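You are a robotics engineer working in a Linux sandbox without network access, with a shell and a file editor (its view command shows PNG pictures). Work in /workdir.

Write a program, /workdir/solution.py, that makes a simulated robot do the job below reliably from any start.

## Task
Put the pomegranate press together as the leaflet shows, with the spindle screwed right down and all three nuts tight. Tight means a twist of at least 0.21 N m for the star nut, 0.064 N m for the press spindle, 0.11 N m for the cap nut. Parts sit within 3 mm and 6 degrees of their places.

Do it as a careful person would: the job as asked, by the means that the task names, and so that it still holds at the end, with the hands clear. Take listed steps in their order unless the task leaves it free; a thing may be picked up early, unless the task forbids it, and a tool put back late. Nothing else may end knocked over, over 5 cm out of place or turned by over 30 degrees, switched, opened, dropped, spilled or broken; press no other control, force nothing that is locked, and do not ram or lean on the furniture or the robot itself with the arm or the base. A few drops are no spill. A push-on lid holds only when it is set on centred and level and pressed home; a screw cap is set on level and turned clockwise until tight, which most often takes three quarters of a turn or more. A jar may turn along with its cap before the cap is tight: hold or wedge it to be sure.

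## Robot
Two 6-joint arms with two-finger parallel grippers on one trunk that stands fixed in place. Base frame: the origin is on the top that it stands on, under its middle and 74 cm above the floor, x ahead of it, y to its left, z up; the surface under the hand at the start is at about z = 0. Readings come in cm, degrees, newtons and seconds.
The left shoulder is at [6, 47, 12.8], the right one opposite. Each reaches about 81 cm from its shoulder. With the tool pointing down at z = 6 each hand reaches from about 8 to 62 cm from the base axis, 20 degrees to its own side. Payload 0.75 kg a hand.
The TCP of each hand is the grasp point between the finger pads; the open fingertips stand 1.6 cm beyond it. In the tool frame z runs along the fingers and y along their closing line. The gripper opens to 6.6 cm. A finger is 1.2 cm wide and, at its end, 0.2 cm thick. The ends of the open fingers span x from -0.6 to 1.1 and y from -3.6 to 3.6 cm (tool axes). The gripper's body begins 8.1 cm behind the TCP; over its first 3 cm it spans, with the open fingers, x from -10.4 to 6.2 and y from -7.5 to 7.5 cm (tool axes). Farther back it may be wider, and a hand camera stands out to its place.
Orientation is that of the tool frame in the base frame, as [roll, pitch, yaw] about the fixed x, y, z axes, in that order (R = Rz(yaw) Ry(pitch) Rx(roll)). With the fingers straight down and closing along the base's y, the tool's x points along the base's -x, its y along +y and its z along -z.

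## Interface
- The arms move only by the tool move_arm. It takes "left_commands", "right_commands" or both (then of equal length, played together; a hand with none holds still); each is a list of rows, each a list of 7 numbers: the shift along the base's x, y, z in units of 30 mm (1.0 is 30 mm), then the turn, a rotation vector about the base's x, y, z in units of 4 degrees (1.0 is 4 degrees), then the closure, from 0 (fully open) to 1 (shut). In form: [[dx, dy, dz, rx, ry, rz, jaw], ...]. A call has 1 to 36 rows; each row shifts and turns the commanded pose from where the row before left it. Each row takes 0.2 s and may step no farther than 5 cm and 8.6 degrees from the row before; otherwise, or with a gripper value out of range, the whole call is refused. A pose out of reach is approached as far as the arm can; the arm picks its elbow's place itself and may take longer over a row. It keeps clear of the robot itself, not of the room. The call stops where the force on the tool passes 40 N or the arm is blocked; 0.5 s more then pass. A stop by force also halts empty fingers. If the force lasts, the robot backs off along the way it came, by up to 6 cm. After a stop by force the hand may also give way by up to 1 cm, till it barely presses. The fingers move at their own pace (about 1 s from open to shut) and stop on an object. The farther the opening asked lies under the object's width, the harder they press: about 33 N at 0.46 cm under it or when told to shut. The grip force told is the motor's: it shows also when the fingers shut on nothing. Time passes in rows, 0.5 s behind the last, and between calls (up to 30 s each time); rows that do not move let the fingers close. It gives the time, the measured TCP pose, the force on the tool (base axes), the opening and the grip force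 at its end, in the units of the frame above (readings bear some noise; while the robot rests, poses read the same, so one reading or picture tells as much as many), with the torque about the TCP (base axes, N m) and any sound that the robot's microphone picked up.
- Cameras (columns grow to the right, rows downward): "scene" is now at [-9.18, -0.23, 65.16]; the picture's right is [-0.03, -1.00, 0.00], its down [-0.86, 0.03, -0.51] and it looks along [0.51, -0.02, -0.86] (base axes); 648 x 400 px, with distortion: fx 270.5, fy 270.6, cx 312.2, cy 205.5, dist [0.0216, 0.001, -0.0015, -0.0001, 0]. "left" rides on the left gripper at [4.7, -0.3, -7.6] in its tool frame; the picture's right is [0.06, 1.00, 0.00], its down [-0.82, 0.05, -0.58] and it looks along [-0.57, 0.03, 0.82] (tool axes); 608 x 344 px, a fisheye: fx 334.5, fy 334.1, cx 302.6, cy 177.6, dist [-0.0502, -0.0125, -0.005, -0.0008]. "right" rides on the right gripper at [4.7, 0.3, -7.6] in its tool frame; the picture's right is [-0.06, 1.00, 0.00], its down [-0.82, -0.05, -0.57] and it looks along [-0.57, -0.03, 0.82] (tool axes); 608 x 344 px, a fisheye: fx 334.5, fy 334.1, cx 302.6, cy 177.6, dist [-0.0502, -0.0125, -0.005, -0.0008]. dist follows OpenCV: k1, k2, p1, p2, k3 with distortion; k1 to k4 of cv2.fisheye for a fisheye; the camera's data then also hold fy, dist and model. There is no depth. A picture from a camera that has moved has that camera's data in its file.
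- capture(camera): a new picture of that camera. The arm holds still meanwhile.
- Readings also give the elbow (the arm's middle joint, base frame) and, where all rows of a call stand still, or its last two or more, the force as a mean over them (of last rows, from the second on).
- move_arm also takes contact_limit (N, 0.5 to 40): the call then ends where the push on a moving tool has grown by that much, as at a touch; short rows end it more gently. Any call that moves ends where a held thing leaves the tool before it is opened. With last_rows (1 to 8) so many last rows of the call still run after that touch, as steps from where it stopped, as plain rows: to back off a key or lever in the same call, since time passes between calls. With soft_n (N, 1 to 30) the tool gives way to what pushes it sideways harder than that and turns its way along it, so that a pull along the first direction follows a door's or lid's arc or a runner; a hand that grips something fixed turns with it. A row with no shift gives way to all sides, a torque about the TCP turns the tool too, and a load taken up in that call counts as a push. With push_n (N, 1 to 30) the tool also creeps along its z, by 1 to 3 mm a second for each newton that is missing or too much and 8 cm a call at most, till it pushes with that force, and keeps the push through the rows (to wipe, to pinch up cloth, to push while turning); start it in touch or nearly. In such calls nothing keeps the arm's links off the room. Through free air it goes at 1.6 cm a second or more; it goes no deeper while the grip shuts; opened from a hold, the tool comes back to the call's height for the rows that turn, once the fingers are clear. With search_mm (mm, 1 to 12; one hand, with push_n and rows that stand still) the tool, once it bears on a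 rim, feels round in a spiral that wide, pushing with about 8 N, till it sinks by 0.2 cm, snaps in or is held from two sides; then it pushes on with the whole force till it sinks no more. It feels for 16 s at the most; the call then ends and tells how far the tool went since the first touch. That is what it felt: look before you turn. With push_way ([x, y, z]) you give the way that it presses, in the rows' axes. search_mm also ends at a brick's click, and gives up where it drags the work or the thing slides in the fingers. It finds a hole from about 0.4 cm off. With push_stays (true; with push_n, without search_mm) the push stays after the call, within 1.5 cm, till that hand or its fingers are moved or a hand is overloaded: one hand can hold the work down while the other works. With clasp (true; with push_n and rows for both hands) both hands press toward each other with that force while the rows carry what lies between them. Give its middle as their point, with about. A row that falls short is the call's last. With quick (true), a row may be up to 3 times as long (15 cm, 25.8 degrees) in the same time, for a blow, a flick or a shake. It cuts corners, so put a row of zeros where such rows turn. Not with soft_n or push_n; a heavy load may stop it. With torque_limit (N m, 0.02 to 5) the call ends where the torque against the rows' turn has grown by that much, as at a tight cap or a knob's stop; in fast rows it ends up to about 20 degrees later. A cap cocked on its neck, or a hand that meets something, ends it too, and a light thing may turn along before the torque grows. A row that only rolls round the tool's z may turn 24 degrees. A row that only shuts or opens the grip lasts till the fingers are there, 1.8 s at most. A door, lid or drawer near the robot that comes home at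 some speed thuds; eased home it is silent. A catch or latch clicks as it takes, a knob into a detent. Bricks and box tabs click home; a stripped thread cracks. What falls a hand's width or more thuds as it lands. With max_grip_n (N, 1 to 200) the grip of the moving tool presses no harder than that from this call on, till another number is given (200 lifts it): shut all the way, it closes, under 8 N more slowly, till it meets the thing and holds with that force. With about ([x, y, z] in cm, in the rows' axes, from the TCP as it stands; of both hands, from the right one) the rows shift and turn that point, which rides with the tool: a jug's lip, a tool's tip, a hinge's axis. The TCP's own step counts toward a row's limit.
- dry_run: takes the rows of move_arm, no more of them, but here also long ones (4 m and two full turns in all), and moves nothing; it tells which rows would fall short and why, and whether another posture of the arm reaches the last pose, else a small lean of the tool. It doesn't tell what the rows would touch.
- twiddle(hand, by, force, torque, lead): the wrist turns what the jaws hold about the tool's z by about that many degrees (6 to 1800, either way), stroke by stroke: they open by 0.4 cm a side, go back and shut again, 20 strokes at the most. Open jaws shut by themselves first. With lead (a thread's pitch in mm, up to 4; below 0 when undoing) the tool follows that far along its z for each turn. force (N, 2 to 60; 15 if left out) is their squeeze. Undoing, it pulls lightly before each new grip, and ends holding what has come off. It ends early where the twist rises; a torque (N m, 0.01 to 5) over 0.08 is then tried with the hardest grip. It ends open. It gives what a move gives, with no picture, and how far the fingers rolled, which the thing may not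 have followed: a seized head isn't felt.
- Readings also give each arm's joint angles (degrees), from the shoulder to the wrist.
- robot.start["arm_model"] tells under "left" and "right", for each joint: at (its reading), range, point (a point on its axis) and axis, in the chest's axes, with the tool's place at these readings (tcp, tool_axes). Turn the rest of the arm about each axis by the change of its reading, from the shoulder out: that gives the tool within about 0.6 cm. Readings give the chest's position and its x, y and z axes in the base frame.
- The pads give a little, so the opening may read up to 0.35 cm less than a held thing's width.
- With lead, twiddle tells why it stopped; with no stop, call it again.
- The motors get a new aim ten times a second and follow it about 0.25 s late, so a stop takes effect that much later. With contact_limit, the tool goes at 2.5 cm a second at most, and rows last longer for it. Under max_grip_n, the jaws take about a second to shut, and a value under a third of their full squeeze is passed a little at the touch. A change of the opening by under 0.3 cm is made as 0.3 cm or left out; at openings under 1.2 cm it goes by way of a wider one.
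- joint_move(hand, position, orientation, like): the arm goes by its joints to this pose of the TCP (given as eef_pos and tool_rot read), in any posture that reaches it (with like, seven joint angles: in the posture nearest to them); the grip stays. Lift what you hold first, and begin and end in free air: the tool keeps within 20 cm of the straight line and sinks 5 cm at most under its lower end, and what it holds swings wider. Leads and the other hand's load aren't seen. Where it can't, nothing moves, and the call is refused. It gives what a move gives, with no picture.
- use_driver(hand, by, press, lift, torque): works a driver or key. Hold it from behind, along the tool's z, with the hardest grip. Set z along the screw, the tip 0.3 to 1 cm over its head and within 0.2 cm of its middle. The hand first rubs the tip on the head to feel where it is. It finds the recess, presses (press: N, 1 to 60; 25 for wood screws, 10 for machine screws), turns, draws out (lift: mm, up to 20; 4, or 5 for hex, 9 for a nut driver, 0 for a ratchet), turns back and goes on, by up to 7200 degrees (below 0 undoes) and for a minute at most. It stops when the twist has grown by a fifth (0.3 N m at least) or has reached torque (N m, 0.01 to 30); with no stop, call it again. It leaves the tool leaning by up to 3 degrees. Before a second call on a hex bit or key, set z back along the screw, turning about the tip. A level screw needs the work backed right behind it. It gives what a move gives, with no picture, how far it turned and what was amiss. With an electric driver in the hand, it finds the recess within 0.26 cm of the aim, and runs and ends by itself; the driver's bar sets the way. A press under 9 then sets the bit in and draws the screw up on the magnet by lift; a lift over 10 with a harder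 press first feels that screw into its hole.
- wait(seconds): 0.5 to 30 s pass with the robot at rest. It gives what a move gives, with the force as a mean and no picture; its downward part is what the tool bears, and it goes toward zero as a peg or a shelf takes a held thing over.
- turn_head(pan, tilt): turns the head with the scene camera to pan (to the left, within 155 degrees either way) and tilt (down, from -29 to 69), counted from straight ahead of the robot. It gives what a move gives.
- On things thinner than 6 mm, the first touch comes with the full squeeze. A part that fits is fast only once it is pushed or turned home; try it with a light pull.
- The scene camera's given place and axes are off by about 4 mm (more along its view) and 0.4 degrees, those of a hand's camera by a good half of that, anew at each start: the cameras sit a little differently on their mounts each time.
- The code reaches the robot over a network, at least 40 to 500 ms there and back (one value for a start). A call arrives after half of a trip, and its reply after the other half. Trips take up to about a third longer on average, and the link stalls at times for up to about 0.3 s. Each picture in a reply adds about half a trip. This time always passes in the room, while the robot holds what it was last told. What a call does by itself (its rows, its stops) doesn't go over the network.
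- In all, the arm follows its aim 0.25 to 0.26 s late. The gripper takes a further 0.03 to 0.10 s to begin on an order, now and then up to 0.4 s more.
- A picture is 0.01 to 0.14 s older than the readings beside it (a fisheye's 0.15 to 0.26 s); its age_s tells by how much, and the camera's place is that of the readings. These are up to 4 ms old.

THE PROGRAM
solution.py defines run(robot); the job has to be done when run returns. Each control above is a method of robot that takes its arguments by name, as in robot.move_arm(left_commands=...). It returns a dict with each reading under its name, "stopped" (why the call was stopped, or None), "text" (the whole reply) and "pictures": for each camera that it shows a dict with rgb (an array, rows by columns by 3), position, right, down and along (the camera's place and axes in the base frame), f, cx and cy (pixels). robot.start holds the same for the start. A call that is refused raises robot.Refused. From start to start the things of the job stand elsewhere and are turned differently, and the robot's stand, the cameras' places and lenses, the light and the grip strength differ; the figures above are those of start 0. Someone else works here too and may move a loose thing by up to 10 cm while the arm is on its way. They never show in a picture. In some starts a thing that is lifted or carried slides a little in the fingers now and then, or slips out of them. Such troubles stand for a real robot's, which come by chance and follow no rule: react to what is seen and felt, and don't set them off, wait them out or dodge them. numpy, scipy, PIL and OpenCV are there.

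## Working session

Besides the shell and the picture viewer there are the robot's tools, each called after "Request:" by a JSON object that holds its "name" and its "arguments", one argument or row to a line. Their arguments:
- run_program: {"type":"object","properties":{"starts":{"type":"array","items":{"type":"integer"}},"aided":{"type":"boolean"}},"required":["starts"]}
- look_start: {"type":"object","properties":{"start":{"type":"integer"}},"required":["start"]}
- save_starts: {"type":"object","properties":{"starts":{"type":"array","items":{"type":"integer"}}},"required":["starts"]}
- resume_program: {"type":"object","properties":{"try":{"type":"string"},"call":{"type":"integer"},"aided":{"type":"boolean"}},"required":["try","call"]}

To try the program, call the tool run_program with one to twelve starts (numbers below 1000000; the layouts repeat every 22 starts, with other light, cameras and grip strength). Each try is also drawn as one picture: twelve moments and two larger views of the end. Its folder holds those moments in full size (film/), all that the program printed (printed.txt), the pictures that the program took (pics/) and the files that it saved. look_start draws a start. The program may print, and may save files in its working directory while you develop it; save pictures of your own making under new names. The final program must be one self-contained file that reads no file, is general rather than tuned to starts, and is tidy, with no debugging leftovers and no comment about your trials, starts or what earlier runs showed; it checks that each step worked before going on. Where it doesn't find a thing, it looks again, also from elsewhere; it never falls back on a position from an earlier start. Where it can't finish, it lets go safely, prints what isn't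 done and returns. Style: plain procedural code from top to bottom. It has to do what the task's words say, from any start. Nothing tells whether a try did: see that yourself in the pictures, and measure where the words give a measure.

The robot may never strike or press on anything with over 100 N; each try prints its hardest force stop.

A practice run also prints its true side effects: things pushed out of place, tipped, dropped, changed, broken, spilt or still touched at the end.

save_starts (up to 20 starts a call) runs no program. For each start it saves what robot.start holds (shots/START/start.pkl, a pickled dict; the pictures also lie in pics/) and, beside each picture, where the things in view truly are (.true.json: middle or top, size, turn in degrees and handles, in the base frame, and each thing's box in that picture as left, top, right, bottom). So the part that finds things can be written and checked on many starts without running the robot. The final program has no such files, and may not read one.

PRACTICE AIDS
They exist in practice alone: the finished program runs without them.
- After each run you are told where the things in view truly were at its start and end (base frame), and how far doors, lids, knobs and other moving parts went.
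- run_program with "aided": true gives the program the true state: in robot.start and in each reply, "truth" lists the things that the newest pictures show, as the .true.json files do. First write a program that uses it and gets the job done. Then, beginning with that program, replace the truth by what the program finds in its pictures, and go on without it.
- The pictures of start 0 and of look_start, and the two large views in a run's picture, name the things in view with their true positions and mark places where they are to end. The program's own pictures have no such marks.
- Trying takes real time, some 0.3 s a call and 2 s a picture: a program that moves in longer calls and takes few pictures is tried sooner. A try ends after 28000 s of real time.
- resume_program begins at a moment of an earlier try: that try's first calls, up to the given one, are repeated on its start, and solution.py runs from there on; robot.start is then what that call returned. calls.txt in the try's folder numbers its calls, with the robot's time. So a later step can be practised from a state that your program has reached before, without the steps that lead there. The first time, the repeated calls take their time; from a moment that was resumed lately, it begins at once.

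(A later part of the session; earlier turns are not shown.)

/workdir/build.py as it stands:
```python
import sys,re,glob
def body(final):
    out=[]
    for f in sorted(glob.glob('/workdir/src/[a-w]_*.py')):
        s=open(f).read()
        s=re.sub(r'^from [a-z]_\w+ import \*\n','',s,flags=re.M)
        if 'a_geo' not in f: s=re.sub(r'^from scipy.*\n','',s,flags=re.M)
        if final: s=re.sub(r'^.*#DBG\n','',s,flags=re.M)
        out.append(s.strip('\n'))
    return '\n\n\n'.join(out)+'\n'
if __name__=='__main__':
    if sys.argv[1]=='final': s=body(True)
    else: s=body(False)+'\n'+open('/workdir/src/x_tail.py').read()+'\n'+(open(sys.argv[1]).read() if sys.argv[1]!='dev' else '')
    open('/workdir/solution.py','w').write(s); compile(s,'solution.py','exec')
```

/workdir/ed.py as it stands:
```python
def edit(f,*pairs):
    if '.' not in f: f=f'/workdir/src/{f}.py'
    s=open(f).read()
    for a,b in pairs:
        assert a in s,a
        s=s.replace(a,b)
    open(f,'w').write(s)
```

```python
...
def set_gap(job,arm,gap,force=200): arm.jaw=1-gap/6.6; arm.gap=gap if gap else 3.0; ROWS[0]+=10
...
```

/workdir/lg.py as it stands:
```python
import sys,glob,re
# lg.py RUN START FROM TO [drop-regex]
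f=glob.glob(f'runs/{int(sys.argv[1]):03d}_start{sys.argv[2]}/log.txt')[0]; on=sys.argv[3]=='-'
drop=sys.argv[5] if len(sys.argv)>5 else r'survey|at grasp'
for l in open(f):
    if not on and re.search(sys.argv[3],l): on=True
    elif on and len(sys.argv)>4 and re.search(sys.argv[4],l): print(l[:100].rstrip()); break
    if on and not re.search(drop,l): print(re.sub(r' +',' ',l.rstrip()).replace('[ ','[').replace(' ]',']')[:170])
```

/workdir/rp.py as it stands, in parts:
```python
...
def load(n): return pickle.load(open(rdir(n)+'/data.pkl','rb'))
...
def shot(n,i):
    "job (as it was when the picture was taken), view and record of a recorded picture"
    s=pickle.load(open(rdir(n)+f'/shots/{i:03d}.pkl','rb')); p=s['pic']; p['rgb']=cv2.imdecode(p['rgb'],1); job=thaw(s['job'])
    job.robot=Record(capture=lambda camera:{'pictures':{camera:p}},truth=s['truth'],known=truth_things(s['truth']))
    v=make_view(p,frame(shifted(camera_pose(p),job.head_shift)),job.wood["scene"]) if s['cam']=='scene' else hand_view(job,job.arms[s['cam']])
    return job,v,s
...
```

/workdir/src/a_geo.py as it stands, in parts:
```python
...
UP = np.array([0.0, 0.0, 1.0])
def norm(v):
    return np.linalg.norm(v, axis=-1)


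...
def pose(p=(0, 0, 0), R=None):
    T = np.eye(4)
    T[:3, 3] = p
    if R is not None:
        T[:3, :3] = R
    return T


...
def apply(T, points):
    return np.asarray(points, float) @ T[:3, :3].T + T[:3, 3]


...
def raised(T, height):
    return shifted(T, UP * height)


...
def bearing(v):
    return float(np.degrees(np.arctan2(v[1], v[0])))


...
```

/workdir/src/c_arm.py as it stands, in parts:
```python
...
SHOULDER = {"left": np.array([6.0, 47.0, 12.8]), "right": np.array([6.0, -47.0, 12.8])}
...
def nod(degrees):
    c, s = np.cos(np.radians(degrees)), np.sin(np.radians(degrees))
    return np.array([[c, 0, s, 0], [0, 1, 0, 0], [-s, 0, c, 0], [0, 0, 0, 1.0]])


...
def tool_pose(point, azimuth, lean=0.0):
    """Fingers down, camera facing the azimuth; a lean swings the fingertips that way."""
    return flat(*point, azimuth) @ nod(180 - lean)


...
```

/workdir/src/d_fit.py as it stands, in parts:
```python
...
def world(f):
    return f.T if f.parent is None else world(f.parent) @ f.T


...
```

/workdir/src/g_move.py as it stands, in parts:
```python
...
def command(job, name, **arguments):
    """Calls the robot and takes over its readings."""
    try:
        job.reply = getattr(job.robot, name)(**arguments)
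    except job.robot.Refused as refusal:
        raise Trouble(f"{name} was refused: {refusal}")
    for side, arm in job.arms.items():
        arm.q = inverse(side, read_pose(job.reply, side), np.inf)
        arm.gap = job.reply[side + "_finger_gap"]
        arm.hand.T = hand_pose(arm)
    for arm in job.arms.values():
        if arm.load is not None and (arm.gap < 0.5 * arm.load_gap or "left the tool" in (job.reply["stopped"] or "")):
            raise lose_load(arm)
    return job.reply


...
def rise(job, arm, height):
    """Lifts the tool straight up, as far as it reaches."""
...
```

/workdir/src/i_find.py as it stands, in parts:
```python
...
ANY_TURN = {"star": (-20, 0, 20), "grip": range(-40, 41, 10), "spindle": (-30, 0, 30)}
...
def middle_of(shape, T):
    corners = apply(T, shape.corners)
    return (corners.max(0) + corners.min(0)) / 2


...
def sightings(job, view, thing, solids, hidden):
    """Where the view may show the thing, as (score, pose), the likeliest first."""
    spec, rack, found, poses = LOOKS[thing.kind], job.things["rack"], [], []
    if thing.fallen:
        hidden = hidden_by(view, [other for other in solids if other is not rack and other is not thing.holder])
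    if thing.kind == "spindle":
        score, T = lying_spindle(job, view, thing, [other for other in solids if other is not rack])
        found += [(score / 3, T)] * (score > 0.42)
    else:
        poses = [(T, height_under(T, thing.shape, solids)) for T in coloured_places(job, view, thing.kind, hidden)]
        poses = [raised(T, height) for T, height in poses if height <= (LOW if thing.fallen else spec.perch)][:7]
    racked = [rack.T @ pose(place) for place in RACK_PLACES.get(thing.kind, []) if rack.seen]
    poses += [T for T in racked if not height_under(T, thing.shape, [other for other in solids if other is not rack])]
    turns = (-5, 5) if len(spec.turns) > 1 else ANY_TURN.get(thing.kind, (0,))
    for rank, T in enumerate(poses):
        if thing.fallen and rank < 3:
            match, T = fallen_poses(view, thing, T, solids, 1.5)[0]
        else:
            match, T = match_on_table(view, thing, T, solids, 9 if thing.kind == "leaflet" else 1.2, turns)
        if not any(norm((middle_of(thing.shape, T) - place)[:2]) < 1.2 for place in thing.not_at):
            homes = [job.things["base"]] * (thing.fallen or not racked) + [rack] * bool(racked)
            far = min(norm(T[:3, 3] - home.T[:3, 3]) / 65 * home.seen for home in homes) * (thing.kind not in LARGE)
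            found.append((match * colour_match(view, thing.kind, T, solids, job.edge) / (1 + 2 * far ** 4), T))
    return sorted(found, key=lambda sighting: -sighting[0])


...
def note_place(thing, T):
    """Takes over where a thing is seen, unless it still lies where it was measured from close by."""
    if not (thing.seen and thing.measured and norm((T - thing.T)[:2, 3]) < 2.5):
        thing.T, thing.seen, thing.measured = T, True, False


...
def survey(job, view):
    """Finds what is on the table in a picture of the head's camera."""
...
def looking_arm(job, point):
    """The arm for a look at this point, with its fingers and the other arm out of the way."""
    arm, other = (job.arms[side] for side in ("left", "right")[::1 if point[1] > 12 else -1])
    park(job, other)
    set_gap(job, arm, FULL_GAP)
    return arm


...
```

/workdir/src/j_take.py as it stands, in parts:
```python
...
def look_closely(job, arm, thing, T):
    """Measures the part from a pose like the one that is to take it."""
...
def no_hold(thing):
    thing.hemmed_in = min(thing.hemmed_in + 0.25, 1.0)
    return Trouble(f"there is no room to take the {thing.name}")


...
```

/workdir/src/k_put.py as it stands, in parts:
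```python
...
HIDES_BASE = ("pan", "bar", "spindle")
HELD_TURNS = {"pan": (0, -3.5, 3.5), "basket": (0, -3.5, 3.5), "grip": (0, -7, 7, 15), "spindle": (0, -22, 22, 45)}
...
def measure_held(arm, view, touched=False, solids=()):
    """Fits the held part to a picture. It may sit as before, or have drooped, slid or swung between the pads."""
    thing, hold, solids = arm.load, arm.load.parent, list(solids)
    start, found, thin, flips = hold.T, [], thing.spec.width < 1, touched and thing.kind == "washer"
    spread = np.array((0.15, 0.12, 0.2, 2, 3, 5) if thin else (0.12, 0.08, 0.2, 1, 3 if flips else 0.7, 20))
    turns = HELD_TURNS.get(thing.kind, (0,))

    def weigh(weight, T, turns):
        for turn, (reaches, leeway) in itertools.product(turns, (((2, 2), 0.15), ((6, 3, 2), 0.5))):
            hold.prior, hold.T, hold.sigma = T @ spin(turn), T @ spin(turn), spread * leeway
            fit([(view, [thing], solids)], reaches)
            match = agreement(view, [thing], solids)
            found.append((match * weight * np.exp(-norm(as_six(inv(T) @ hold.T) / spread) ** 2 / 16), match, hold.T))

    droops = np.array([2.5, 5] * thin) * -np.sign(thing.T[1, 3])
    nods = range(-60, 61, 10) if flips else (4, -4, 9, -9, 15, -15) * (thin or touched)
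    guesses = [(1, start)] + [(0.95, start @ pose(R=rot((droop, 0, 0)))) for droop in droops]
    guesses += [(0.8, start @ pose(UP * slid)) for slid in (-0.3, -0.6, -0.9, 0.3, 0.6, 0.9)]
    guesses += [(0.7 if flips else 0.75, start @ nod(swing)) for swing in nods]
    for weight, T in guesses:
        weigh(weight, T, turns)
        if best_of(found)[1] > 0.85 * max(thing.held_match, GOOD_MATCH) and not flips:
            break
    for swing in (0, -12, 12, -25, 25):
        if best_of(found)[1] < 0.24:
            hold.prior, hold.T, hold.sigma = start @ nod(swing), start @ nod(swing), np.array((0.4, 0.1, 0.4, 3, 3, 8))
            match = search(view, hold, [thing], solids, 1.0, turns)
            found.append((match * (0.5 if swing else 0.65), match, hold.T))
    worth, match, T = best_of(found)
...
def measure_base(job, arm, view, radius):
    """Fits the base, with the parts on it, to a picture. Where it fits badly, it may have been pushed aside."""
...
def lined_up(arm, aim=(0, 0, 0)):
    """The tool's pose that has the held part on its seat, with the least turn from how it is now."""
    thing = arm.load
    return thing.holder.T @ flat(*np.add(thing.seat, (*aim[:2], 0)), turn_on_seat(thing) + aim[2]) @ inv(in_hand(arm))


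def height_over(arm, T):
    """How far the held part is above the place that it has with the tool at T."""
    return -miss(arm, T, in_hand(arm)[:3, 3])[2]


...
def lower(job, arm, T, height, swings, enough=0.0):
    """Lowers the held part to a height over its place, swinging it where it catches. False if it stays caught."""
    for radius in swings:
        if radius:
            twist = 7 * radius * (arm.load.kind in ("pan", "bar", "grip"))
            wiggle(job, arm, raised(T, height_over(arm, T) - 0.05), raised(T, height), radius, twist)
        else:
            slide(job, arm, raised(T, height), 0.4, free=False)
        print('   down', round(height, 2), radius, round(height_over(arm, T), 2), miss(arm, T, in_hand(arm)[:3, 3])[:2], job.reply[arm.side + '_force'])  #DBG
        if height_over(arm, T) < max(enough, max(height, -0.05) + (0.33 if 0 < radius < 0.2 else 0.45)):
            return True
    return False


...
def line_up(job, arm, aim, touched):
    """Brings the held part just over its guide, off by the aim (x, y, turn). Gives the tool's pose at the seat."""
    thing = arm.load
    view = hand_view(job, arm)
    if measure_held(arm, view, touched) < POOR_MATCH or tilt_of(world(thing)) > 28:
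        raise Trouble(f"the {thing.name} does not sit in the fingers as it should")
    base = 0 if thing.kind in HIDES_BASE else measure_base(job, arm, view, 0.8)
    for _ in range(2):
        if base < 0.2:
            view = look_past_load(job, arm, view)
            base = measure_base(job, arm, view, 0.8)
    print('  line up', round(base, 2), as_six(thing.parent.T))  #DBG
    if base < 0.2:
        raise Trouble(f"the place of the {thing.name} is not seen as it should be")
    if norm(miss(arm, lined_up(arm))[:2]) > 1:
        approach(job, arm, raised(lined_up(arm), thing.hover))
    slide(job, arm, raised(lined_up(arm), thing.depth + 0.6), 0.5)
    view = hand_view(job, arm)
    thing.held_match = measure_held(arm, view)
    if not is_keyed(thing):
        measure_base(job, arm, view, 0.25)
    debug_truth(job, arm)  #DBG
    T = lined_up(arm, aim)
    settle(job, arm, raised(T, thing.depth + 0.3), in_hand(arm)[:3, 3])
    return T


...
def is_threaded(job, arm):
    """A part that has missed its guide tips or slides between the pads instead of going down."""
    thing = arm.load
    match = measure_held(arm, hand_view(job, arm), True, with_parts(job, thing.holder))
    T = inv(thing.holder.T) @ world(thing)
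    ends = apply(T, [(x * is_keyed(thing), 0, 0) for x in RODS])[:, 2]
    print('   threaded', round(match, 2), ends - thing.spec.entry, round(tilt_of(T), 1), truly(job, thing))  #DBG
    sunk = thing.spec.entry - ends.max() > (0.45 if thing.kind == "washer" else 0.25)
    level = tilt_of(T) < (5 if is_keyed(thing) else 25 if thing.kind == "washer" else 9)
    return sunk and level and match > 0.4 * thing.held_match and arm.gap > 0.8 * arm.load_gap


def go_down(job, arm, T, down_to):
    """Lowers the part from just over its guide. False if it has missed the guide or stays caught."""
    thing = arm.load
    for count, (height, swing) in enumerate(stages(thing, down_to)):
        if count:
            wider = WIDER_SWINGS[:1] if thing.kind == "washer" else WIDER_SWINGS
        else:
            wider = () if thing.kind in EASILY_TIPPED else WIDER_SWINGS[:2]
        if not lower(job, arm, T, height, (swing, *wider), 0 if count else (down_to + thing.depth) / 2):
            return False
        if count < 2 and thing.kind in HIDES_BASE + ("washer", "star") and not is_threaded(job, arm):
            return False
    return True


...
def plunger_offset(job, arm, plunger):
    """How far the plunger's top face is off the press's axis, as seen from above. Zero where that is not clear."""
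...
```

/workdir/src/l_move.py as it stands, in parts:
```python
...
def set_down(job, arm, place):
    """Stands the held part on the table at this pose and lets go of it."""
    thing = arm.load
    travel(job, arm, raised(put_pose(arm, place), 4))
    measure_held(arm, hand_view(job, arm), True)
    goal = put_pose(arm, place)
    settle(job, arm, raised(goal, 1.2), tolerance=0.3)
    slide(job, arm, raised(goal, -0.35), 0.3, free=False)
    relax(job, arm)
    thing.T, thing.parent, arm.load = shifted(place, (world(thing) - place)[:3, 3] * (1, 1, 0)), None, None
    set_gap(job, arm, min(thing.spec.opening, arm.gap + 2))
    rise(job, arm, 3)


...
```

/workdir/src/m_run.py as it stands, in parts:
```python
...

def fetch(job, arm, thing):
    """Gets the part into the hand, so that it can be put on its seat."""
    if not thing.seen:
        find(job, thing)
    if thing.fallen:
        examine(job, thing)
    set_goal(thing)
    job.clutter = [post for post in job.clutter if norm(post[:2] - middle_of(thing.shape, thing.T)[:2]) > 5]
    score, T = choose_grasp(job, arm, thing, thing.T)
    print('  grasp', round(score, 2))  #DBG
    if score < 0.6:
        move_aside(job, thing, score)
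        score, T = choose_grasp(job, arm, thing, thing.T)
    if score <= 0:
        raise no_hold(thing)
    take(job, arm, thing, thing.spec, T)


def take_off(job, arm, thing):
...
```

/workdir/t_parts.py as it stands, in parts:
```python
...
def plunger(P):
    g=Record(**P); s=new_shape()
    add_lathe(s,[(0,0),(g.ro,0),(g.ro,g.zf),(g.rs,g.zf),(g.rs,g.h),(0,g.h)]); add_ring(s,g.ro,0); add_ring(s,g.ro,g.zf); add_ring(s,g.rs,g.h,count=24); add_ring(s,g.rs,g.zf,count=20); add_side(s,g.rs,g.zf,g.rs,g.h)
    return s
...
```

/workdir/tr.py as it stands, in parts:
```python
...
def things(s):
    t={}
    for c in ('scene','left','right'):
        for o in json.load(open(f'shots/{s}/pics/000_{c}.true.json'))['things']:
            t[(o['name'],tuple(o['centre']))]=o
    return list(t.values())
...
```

```bash
cd /workdir; cp -r src old/src_057; cat > /tmp/ed1.py <<'EOF'
from ed import edit
edit('k_put',
('''    """Lowers the held part to a height over its place, swinging it where it catches. False if it stays caught."""
''','''    """Lowers the held part to a height over its place, swinging it where it catches. False if it stays caught.

    After a swing, the height called enough will do as well."""
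'''),
('''        if height_over(arm, T) < max(enough, max(height, -0.05) + (0.33 if 0 < radius < 0.2 else 0.45)):''',
 '''        if height_over(arm, T) < max(enough * (radius > 0), max(height, -0.05) + (0.33 if 0 < radius < 0.2 else 0.45)):'''),
('''(swing, *wider), 0 if count else (down_to + thing.depth) / 2):''','''(swing, *wider), down_to + min((thing.depth - down_to) / 2, 0.8)):'''),
('''and arm.gap > 0.8 * arm.load_gap''','''and arm.gap > 0.8 * arm.load_gap - 0.08'''),
('''    guesses += [(0.7 if flips else 0.75, start @ nod(swing)) for swing in nods]
''','''    guesses += [(0.7 if flips else 0.75, start @ nod(swing)) for swing in nods]
    guesses += [(0.7, start @ pose(-UP * slid)) for slid in np.arange(1.2, min(top + 1.1, 2.5), 0.3)]
'''),
('''    turns = HELD_TURNS.get(thing.kind, (0,))
''','''    turns, top = HELD_TURNS.get(thing.kind, (0,)), apply(thing.T, thing.shape.corners)[:, 2].max()
'''),
('''    base = 0 if thing.kind in HIDES_BASE else measure_base(job, arm, view, 0.8)
''','''    base = 0 if thing.kind in HIDES_BASE else measure_base(job, arm, view, 0.8)
    if height_over(arm, lined_up(arm)) < thing.depth + 0.5:
        rise(job, arm, thing.hover - height_over(arm, lined_up(arm)))
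'''),
)
edit('g_move',("arm.gap < 0.5 * arm.load_gap","arm.gap < 0.4 * arm.load_gap"))
edit('i_find',
('''    turns = (-5, 5) if len(spec.turns) > 1 else ANY_TURN.get(thing.kind, (0,))
''','''    poses += [thing.T] * (thing.seen and thing.measured and thing.kind != "spindle")
    turns = (-5, 5) if len(spec.turns) > 1 else ANY_TURN.get(thing.kind, (0,))
'''),
('''    """Takes over where a thing is seen, unless it still lies where it was measured from close by."""
    if not (thing.seen and thing.measured and norm((T - thing.T)[:2, 3]) < 2.5):
''','''    """Takes over where a thing is seen. A place measured from close by gives way only to one it may have been moved to."""
    if not (thing.seen and thing.measured) or 2.5 < norm((T - thing.T)[:2, 3]) < 12:
'''),
)
edit('l_move',
('''    set_gap(job, arm, min(thing.spec.opening, arm.gap + 2))
''','''    thing.measured = True
    set_gap(job, arm, min(thing.spec.opening, arm.gap + 2))
'''))
edit('m_run',
('''def fetch(job, arm, thing):
''','''def confirm(job, thing):
    """Makes sure from close by that the part is where it was seen."""
    middle = middle_of(thing.shape, thing.T)
    arm = looking_arm(job, middle)
    look_closely(job, arm, thing, tool_pose(middle, bearing(middle - SHOULDER[arm.side])))


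def fetch(job, arm, thing):
'''),
('''    if score <= 0:
        raise no_hold(thing)
''','''    if score <= 0:
        if not thing.measured:
            confirm(job, thing)
        raise no_hold(thing)
'''))
EOF
PYTHONPATH=/workdir python /tmp/ed1.py; awk 'length>120 && !/#DBG/ {print FILENAME": "$0}' src/[a-m]_*.py; cat q65.py; python lg.py 057 428 '== plunger' 'Trouble'
```

```text
src/i_find.py:     """Takes over where a thing is seen. A place measured from close by gives way only to one it may have been moved to."""
import glob,re,sys,collections
import numpy as np
STEPS=["cup","catcher","pan","disc","basket","plunger","tube 1","tube 2","bar","washer 1","washer 2","star 1","star 2","spindle","grip","cap","end"]
for f in sorted(glob.glob('runs/03[78]_start*/log.txt')+glob.glob('runs/04[137]_start*/log.txt')+glob.glob('runs/05[57]_start*/log.txt')):
    L=open(f).read().split('\n'); cur=None; out=[]
    for i,l in enumerate(L):
        if l.startswith('=='):
            name=l[3:].split(' call')[0]
            cur=STEPS[0] if name=='ready' else STEPS[STEPS.index(name)+1]
        if l.startswith('  gap'):
            n=L[i+1]
            m=re.match(r'   held ([\d.]+) \d+ \[(.*)\]',n)
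            if m:
                v=np.array(m[2].split(),float)
                if np.abs(v[:3]).max()>0.22 or np.abs(v[3:5]).max()>4.5 or float(m[1])<0.2: out.append(f'{cur}:{m[1]} z{v[2]:.2f} x{v[0]:.2f} r{v[3]:.0f},{v[4]:.0f}')
            elif 'left the tool' in n or 'slipped' in n: out.append(f'{cur}:OUT '+(re.search(r'row \d+',n) or [''])[0])
    if out: print(f[5:17],'; '.join(out))
== plunger call 345 shot 83 t=815.5
 grasp 2.78
 look 0.4 0.9 [-0.57 -0.17 0.02] 0
 look 0.37 0.9 [-0.04 0.02 0.04] 0
 look 0.3 0.9 [0.09 -0.02 -0.] 0
 gap 1.55 32.9
 held 0.11 19 [-0. -0.03 0.03 -0.55 0.05 1.88]
Trouble: the tube 1 does not sit in the fingers as it should.
```

```bash
cd /workdir; cat > /tmp/ed2.py <<'EOF'
from ed import edit
edit('i_find',
('''A place measured from close by gives way only to one it may have been moved to."""''','''A place measured from close by yields only to one it may be moved to."""'''))
EOF
PYTHONPATH=/workdir python /tmp/ed2.py; cat > q66.py <<'EOF'
from rp import *
draw=lambda *a:None
job,v,s=shot((57,428),86)
arm=job.arms['right']; print(arm.load.name, world(arm.load)[:3,3])
m=measure_held(arm,v); print(m, world(arm.load)[:3,3], [P[:3,3] for n,P in job.robot.known.items() if 'tube' in n])
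import glob
for i in range(87,91):
    job,v,s=shot((57,428),i); print(i,s['cam'],s['call'])
job,v,s=shot((57,428),88)
if s['cam']=='scene':
    t=job.things['tube 1']; t.measured=True; print(t.T[:3,3]); survey(job,v); print(t.T[:3,3],job.scores)
EOF
python q66.py
```

```text
Traceback (most recent call last):
  File "/workdir/q66.py", line 4, in <module>
    arm=job.arms['right']; print(arm.load.name, world(arm.load)[:3,3])
                                 ^^^^^^^^^^^^^
AttributeError: 'NoneType' object has no attribute 'name'
```

```bash
cd /workdir; cat > q66.py <<'EOF'
from rp import *
draw=lambda *a:None
for i in range(85,91):
    job,v,s=shot((57,428),i); print(i,s['cam'],s['call'],job.arms['right'].load and job.arms['right'].load.name)
    arm=job.arms['right']
    if arm.load and s['cam']=='right':
        print(world(arm.load)[:3,3]); m=measure_held(arm,v,i>87); print(m, world(arm.load)[:3,3], [P[:3,3] for n,P in job.robot.known.items() if 'tube' in n])
    if s['cam']=='scene':
        t=job.things['tube 1']; t.measured=True; print(t.T[:3,3]); survey(job,v); print(t.T[:3,3],job.scores)
EOF
python q66.py
```

```text
85 right 351 None
86 right 354 None
87 right 360 tube 1
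[21.58 -2.28 20.54]
   held 0.28 24 [-0.02 -0.02 -1.55 -0.87 -0.07  0.03]
0.28288233038772165 [21.69 -2.27 18.99] [array([21.4 , -1.9 , 18.85]), array([ 46.4 , -34.5 ,   0.75])]
88 right 363 tube 1
[ 32.5  -22.62   3.83]
   held 0.28 36 [-0.02  0.02 -1.57 -0.35 -0.11 -2.31]
0.2824256343174223 [ 32.52 -22.64   2.26] [array([ 32.5 , -22.2 ,   2.15]), array([ 46.4 , -34.5 ,   0.75])]
89 scene 371 None
[ 32.76 -21.84   0.  ]
[ 32.76 -21.84   0.  ] {'tube 1': 0.57, 'star 2': 0.6, 'star 1': 0.5, 'cap': 0.46, 'grip': 0.53}
90 right 374 None
```

```bash
cd /workdir; cat both.sh; (sh both.sh ghost.py > /tmp/ghost.out 2>&1 &) ; for s in 421 425 427 431; do echo "--- $s"; grep -B9 -A3 "^Trouble" runs/057_start$s/log.txt | cut -c1-200 | head -70; done
```

```text
(OMP_NUM_THREADS=1 python $1 'range(0,11)' $2 > v/a.txt 2>&1 & OMP_NUM_THREADS=1 python $1 'range(11,22)' $2 > v/b.txt 2>&1; wait); cat v/a.txt v/b.txt
--- 421
  spindle 0.33 [ 52.43 -57.54   1.3 ] 11
  spindle 0.41 [ 46.65 -57.3    1.3 ] 32
  sweep ['spindle'] {'spindle': 0.15}
  spindle 0.37 [ 62.67 -57.44   1.3 ] 12
  spindle 0.35 [ 60.72 -57.55   1.3 ] 26
  spindle 0.3 [ 68.41 -57.3    1.3 ] 4
== ready call 69 shot 26 t=192.4
  grasp 3.0
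  look 0.04 0.11 [-1.68 -1.06  0.  ] 0
Trouble: the cup is not where it was seen.
  ? call 71 shot 27 t 199.0 est [ 48.   -20.52   0.01] [([48.5, -12.5, 0.0], 0)]
  survey {'disc': 0.83, 'cup': 0.26, 'catcher': 0.78, 'star 2': 0.58, 'star 1': 0.57, 'basket': 0.46, 'plunger': 0.52, 'grip': 0.54, 'cap': 0.56} ['spindle']
  grasp 3.0
--
   keying 1.15 0.8 -0.6 0.05
   down -0.3 0 0.61 [0.14 0.01] [-4.3, -2.5, 9.2]
   down -0.3 0.22 0.53 [0.15 0.  ] [-3.5, -1.7, 10.0]
   down -0.3 0.33 0.43 [0.12 0.  ] [-1.2, -1.4, 10.7]
   down -0.3 0.45 0.26 [ 0.06 -0.05] [1.5, 4.7, 13.1]
  seated 0.28@0.81 0.21@1.07 0.35@1.16 [ 0.01 -0.09] | true [ 0.07 -0.11 20.8 ] tilt 3 yaw 107 base [ 35.5 -15.  -90. ]
  seated 0.30@0.83 0.24@0.91 0.30@1.22 [-0.08  0.13] | true [ 0.07 -0.11 20.8 ] tilt 3 yaw 107 base [ 35.5 -15.  -90. ]
  seated 0.43@1.06 0.34@1.07 0.34@1.08 [ 0.03 -0.1 ] | true [ 0.07 -0.11 20.8 ] tilt 3 yaw 107 base [ 35.5 -15.  -90. ]
  seated 0.36@1.08 0.30@1.16 0.30@1.19 [ 0.05 -0.04] | true [ 0.07 -0.11 20.8 ] tilt 3 yaw 107 base [ 35.5 -15.  -90. ]
Trouble: the grip is not on its seat.
  ? call 859 shot 176 t 2117.6 est [ 35.6  -14.69  20.86] [([35.4, -15.1, 20.8], 3)]
  survey {'cap': 0.53} []
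  grasp 3.0
--- 425
  calibrated right [1.27 1.16 1.73 1.35 2.65 1.03 2.02] [ 0.04 -0.23  0.14  0.32 -1.89  3.    0.54  0.12 -0.23  0.67 -0.29  0.14]
  head again [ 0.03 -0.01] [0.12 0.2 ]
  sweep ['spindle'] {'spindle': 0.23}
  rack 0.45 [-0.05  0.08  0.    0.13 -0.    0.4 ]
  spindle 0.82 [ 56.35 -35.37   1.3 ] 121
== ready call 41 shot 13 t=103.1
  dragged -6.8 [-2.  0.  0.] [ 40.76 -16.21 -95.43] [ 39.71 -16.29 -89.17] 0.42 [ 39.71 -16.28 -89.18] -1.1290552183643996
  grasp 3.0
  look 0.03 0.12 [0.02 3.68 0.  ] 0
Trouble: the cup is not where it was seen.
  ? call 58 shot 16 t 145.0 est [ 18.33 -18.64  -0.  ] [([16.9, -10.5, 0.0], 0)]
  survey {'disc': 0.57, 'catcher': 0.48, 'star 1': 0.59, 'star 2': 0.55, 'cup': 0.43, 'grip': 0.46, 'basket': 0.5, 'cap': 0.59, 'plunger': 0.65} []
  grasp 3.0
--
  seated 0.51@0.11 0.40@0.15 0.19@0.64 [-0.2  -0.18] | true [ 0.01 -8.4   3.7 ] tilt 0 yaw 10 base [ 39.4 -16.3 -89. ]
== catcher call 125 shot 31 t=285.7
  grasp 1.59
  look 0.4 0.78 [-0.21  0.21 -0.06] 0
  look 0.33 0.34 [ 0.03 -0.09  0.05] 0
  look 0.33 0.26 [0.04 0.06 0.12] 0
  at grasp [-0.03  0.07  0.11] [ 0.03 -0.02 -0.24  0.08 -0.04 -0.14]
  gap 0.29 32.3
  !! 140 move_arm stopped in row 5 (right hand): the held thing left the tool; the commanded pose is now the measured one []
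Trouble: the pan slipped out of the fingers.
  ? call 140 shot 34 t 315.4 est [36.58  8.18  0.  ] [([38.1, 7.0, 0.0], 0)]
  survey {'disc': 0.55, 'star 1': 0.58, 'star 2': 0.53, 'grip': 0.46, 'basket': 0.51, 'cap': 0.62, 'plunger': 0.64} []
  examined 0.35 [35.42  6.99  0.61] 1 [(0.35, 1), (0.22, 1), (0.35, 3), (0.24, 2)]
--
  est-true (mid) [-0.09  0.05  0.26] tilt 0.4 1.0 yaw 
   down 3.63 0.13 3.88 [-0.11 -0.07] [-2.4, -1.7, -0.1]
   down 2.03 0 2.18 [ 0.02 -0.02] [6.2, 5.9, 1.2]
   down 0.43 0 0.49 [ 0.01 -0.02] [0.6, 0.7, 2.2]
   down -0.12 0 0.22 [-0.15 -0.17] [1.3, 0.9, 11.5]
   held 0.26 4 [-0.01  0.01 -0.31 -0.06  0.11 -0.44]
  est-true (mid) [-0.21  0.08 -0.04] tilt 0.5 1.0 yaw 
   centred [ 0.01  0.04 -0.92  0.27  0.17 -0.07] [-0.02 -0.  ]
  plunger off True [ 0.1  -0.11] 163 | true [ 0.16 -0.1   7.8 ] tilt 0 yaw -120 base [ 39.4 -16.3 -89. ]
Trouble: the fingers did not close on the plunger.
  ? call 328 shot 82 t 715.7 est [ 39.83 -16.27   7.76] [([39.3, -16.5, 7.8], 0)]
  survey {'star 1': 0.36, 'grip': 0.46, 'star 2': 0.55, 'cap': 0.62} []
  seated -0.10@0.00 -0.08@0.60 -0.08@1.20 [0. 0.] | true [ 0.16 -0.1   7.8 ] tilt 0 yaw -120 base [ 39.4 -16.3 -89. ]
--
  seated 0.40@-0.01 0.32@0.01 0.24@0.45 [-0.06 -0.  ] | true [-6.84  0.02  6.65] tilt 0 yaw -24 base [ 39.4 -16.3 -89. ]
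== tube 1 call 369 shot 91 t=806.9
  grasp 2.84
  look 0.32 0.9 [ 0.08 -0.11 -0.05] 0
  look 0.26 0.9 [-0.01  0.02 -0.04] 0
  look 0.24 0.9 [-0.    0.    0.03] 0
  at grasp [0.01 0.06 0.03] [-0.03 -0.03 -0.04  0.03  0.15  0.11]
  gap 1.46 32.6
  !! 381 move_arm stopped in row 10 (right hand): the held thing left the tool; the commanded pose is now the measured one []
Trouble: the tube 2 slipped out of the fingers.
  ? call 381 shot 94 t 828.6 est [ 47.09 -34.34   0.  ] [([39.3, -9.5, 6.6], 0), ([46.5, -34.5, 0.8], 0)]
  survey {'tube 2': 0.29, 'star 1': 0.35, 'grip': 0.46, 'star 2': 0.53, 'cap': 0.62} []
  examined 0.27 [ 47.07 -34.42   5.15] 1 [(0.27, 1), (0.18, 78), (0.16, 79), (0.17, 84), (0.27, 1), (0.09, 80), (0.1, 76), (0.09, 69)]
--
== star 2 call 720 shot 152 t=1496.2
  grasp 1.77
  rack 0.46 [-0.04  0.05  0.01  0.13 -0.01  0.32]
  spindle 0.84 [ 56.3  -35.01   1.3 ] 121
  look 0.27 0.74 [ 0.13 -0.32  0.05] 177
  look 0.26 0.72 [-0.01  0.01  0.03] -3
  at grasp [0.02 0.02 0.  ] [-0.01 -0.03 -0.05 -0.08  0.04  0.07]
  gap 2.5 32.5
  !! 737 move_arm stopped in row 6 (right hand): the held thing left the tool; the commanded pose is now the measured one []
Trouble: the spindle slipped out of the fingers.
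  ? call 737 shot 155 t 1530.2 est [ 58.58 -38.68   0.  ] [([59.2, -33.3, 1.3], 90)]
  survey {'grip': 0.46, 'cap': 0.62} ['spindle']
  sweep ['spindle'] {'spindle': 0.25}
--- 427
   down 2.5 0 2.54 [ 0.08 -0.02] [-1.6, -0.1, 1.4]
   down 0.9 0 0.81 [0.1  0.01] [0.0, 2.1, 1.6]
   down -0.3 0 0.14 [ 0.05 -0.09] [-5.9, -1.8, 14.9]
  seated 0.39@0.19 0.29@0.21 0.22@0.29 [-0.05  0.02] | true [-0.05 -0.01  6.2 ] tilt 0 yaw 0 base [ 36.2 -13.9 -98. ]
  seated 0.00@0.00 0.00@0.60 0.00@1.20 [0. 0.] | true [ 0.12 -8.53  3.7 ] tilt 0 yaw -105 base [ 36.2 -13.9 -98. ]
  seated 0.40@-0.04 0.32@0.02 0.15@1.05 [ 0.03 -0.14] | true [ 0.12 -8.53  3.7 ] tilt 0 yaw -105 base [ 36.2 -13.9 -98. ]
== pan call 135 shot 38 t=312.3
  grasp 2.39
  look 0.01 0.01 [-3.9   2.09  0.  ] 0
Trouble: the disc is not where it was seen.
  ? call 138 shot 39 t 320.8 est [22.78  1.1  -0.01] [([31.6, 2.7, 0.0], 0)]
  survey {'disc': 0.52, 'star 1': 0.59, 'cap': 0.32, 'star 2': 0.48, 'basket': 0.43, 'grip': 0.57, 'plunger': 0.66} []
  grasp 2.39
--
== star 2 call 611 shot 123 t=1329.1
  grasp -9
  handover right 2.06 (1.13, array([ 34.17, -34.  ]))
  rack 0.1 [ 0.5  -1.3  -0.02 -0.03 -0.03 -2.33]
  spindle 0.3 [ 45.9  -44.46   2.08] 95
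  rack 0.1 [ 0.48 -1.28  0.   -0.05 -0.01 -2.41]
  spindle 0.34 [ 46.64 -43.65   2.08] 141
  rack 0.09 [ 0.44 -1.24  0.01 -0.01  0.01  0.71]
  spindle 0.39 [ 45.58 -42.5    2.08] -84
Trouble: the spindle is not where it was seen.
  ? call 619 shot 126 t 1355.3 est [ 50.28 -46.79   2.08] [([70.0, -39.2, 1.3], 90)]
  survey {'cap': 0.35, 'grip': 0.58} ['spindle']
  sweep ['spindle'] {}
--
  sweep ['spindle'] {}
  sweep ['spindle'] {'spindle': 0.23}
  spindle 0.83 [ 68.48 -37.62   1.3 ] 104
  survey {'cap': 0.34, 'grip': 0.57} []
  grasp -9
  handover right 2.15 (1.13, array([ 10.17, -14.5 ]))
  spindle 0.82 [ 68.68 -37.72   1.3 ] 102
  look 0.18 0.49 [-0.68  0.31 -0.02] -3
  look 0.11 0.4 [ 0.06 -0.27  0.03] -1
Trouble: the spindle is not where it was seen.
  ? call 645 shot 137 t 1429.1 est [ 69.03 -41.39   1.28] [([70.1, -39.2, 1.3], 90)]
  survey {'cap': 0.35, 'grip': 0.57} ['spindle']
  sweep ['spindle'] {}
--- 431
   threaded 0.47 [-0.52 -0.52] 1.0 | true [-6.82  0.   18.5 ] tilt 0 yaw -105 base [ 35.2  -9.9 -68. ]
  seated 0.52@0.79 0.52@0.80 0.42@0.81 [-0.08 -0.02] | true [-6.82  0.   18.5 ] tilt 0 yaw -105 base [ 35.2  -9.9 -68. ]
  seated 0.42@0.79 0.42@0.80 0.33@0.81 [-0.06 -0.01] | true [-6.82  0.   18.5 ] tilt 0 yaw -105 base [ 35.2  -9.9 -68. ]
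  seated 0.44@0.78 0.44@0.78 0.36@0.79 [-0.06 -0.02] | true [-6.82  0.   18.5 ] tilt 0 yaw -105 base [ 35.2  -9.9 -68. ]
   stroke 149 2.98 0.07 [-1.1, -1.0, -0.4] 4.4
   drift [-0.11  0.01 -0.31] [-0.04  0.02 -0.21]
   stroke 149 2.98 0.05 [-3.6, -4.5, 0.7] 5.8
   stroke 149 2.82 0.05 [0.9, 3.3, -0.2] 6.3
   drift [ 0.77 -0.36  0.6 ] [-0.02  0.04 -0.03]
Trouble: the fingers did not close on the star 1.
  ? call 569 shot 129 t 1285.7 est [32.65 -4.23 18.64] [([39.2, -25.4, 0.0], 0), ([32.6, -3.6, 18.5], 0)]
  survey {'star 2': 0.47, 'grip': 0.51, 'cap': 0.54} []
  dragged 0 [-1. -2.  0.] [ 36.17  -9.92 -77.2 ] [ 35.43 -11.84 -77.2 ] 0.46 [ 35.48 -11.3  -78.71] -0.6347362538651211
```

```bash
cd /workdir; cat > /tmp/ed2.py <<'EOF'
from ed import edit
edit('k_put',
('''    for _ in range(3):
        offset = plunger_offset(job, arm, plunger)
''','''    T = raised(T, plunger.seat[2] + plunger.spec.grips[0][2] - apply(T, plunger.spec.pinch)[2])
    for _ in range(3):
        offset = plunger_offset(job, arm, plunger)
'''))
EOF
sleep 200; PYTHONPATH=/workdir python /tmp/ed2.py; cat /tmp/ghost.out | cut -c1-220
```

```text
0 21 1398 ['pan -9 l1.58(0.2 ', 'plunger -9 l2.0(1.6 ', 'spindle -9 r2.09(1.1 ', 'grip -9 r1.52(5.6 ']
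1 25 1342 ['pan -0.58 l1.74(0.2 ', 'disc -9 l2.41(5.4 ', 'washer 1 0.27 r0.27(1.6 ']
2 14 1256 ['grip -9 r1.43(5.6 ']
3 12 1234 ['plunger -9 l2.0(1.6 ']
4 13 1231 ['pan -9 l1.64(0.2 ']
5 26 1327 ['pan -0.6 l1.65(0.2 ', 'spindle 0.09 r2.04(1.1 ', 'grip -9 r1.74(5.6 ']
6 13 1271 ['pan -9 l1.68(0.2 ']
7 13 1308 ["DRAG cup [' -6.8 [-2.  0.  0.']-1.6", 'disc -9 l2.41(5.4 ', 'grip -9 r1.4(5.6 ']
8 15 1357 ['disc -9 l2.41(5.4 ', 'basket -9 l3.0(0.2 ', 'plunger -9 l2.0(1.6 ']
9 12 1222 ['spindle -9 r2.23(1.1 ']
10 15 1318 ['pan -9 l1.69(0.2 ', 'disc -9 l2.41(5.4 ']
11 16 1283 ['pan -9 l1.69(0.2 ', 'grip -9 r1.43(5.6 ']
12 20 1384 ["DRAG cup [' -6.8 [-6. -3.  0.']-1.5", 'pan -9 l1.64(0.2 ', 'spindle -9 r2.1(1.1 ', 'grip -9 r1.43(5.6 ']
13 23 1463 ["DRAG cup [' -6.8 [-2. -2.  0.']-1.6", 'pan -9 l1.74(0.2 ', 'disc -9 l2.41(5.4 ', 'plunger -9 l2.0(1.6 ', 'spindle -9 r2.19(2.6 ']
14 25 1341 ['pan -0.79 l1.69(0.2 ', 'spindle 0.14 r2.29(1.1 ', 'grip -9 r1.63(5.6 ']
15 20 1450 ["DRAG cup [' -6.8 [-3. -3.  0.']-1.6", 'pan -9 l1.66(0.2 ', 'disc -9 l2.41(5.4 ', 'plunger -9 l2.0(1.6 ', 'cap -9 r1.43(2.2 ']
16 29 1451 ["DRAG cup [' -6.8 [-3. -5.  0.']-1.5", 'pan -9 l1.7(0.2 ', 'disc -9 l2.41(5.4 ', 'plunger -9 l2.0(1.6 ', 'spindle -9 r0.36(1.1 ']
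17 14 1318 ['pan -0.58 l1.69(0.2 ', 'disc -9 l2.41(5.4 ']
18 16 1382 ["DRAG cup [' -6.8 [-1. -4.  0.']-1.5", 'pan -9 l1.69(0.2 ', 'disc -9 l2.41(5.4 ', 'grip -9 r1.42(5.6 ']
19 13 1319 ['pan -9 l1.68(0.2 ', 'disc -9 l2.41(5.4 ']
20 18 1425 ["DRAG cup [' 6.8 [-4. -8.  0.']-0.4", 'pan -9 l1.66(0.2 ', 'disc -9 l2.41(5.4 ', 'spindle -9 r2.29(2.6 ']
21 13 1289 ['disc -9 l2.41(5.4 ', 'cap -9 r1.12(2.2 ']
```

```bash
cd /workdir; python build.py dev; python -c "import ast;ast.parse(open('solution.py').read())"; wc -l solution.py
```

```text
2930 solution.py
```

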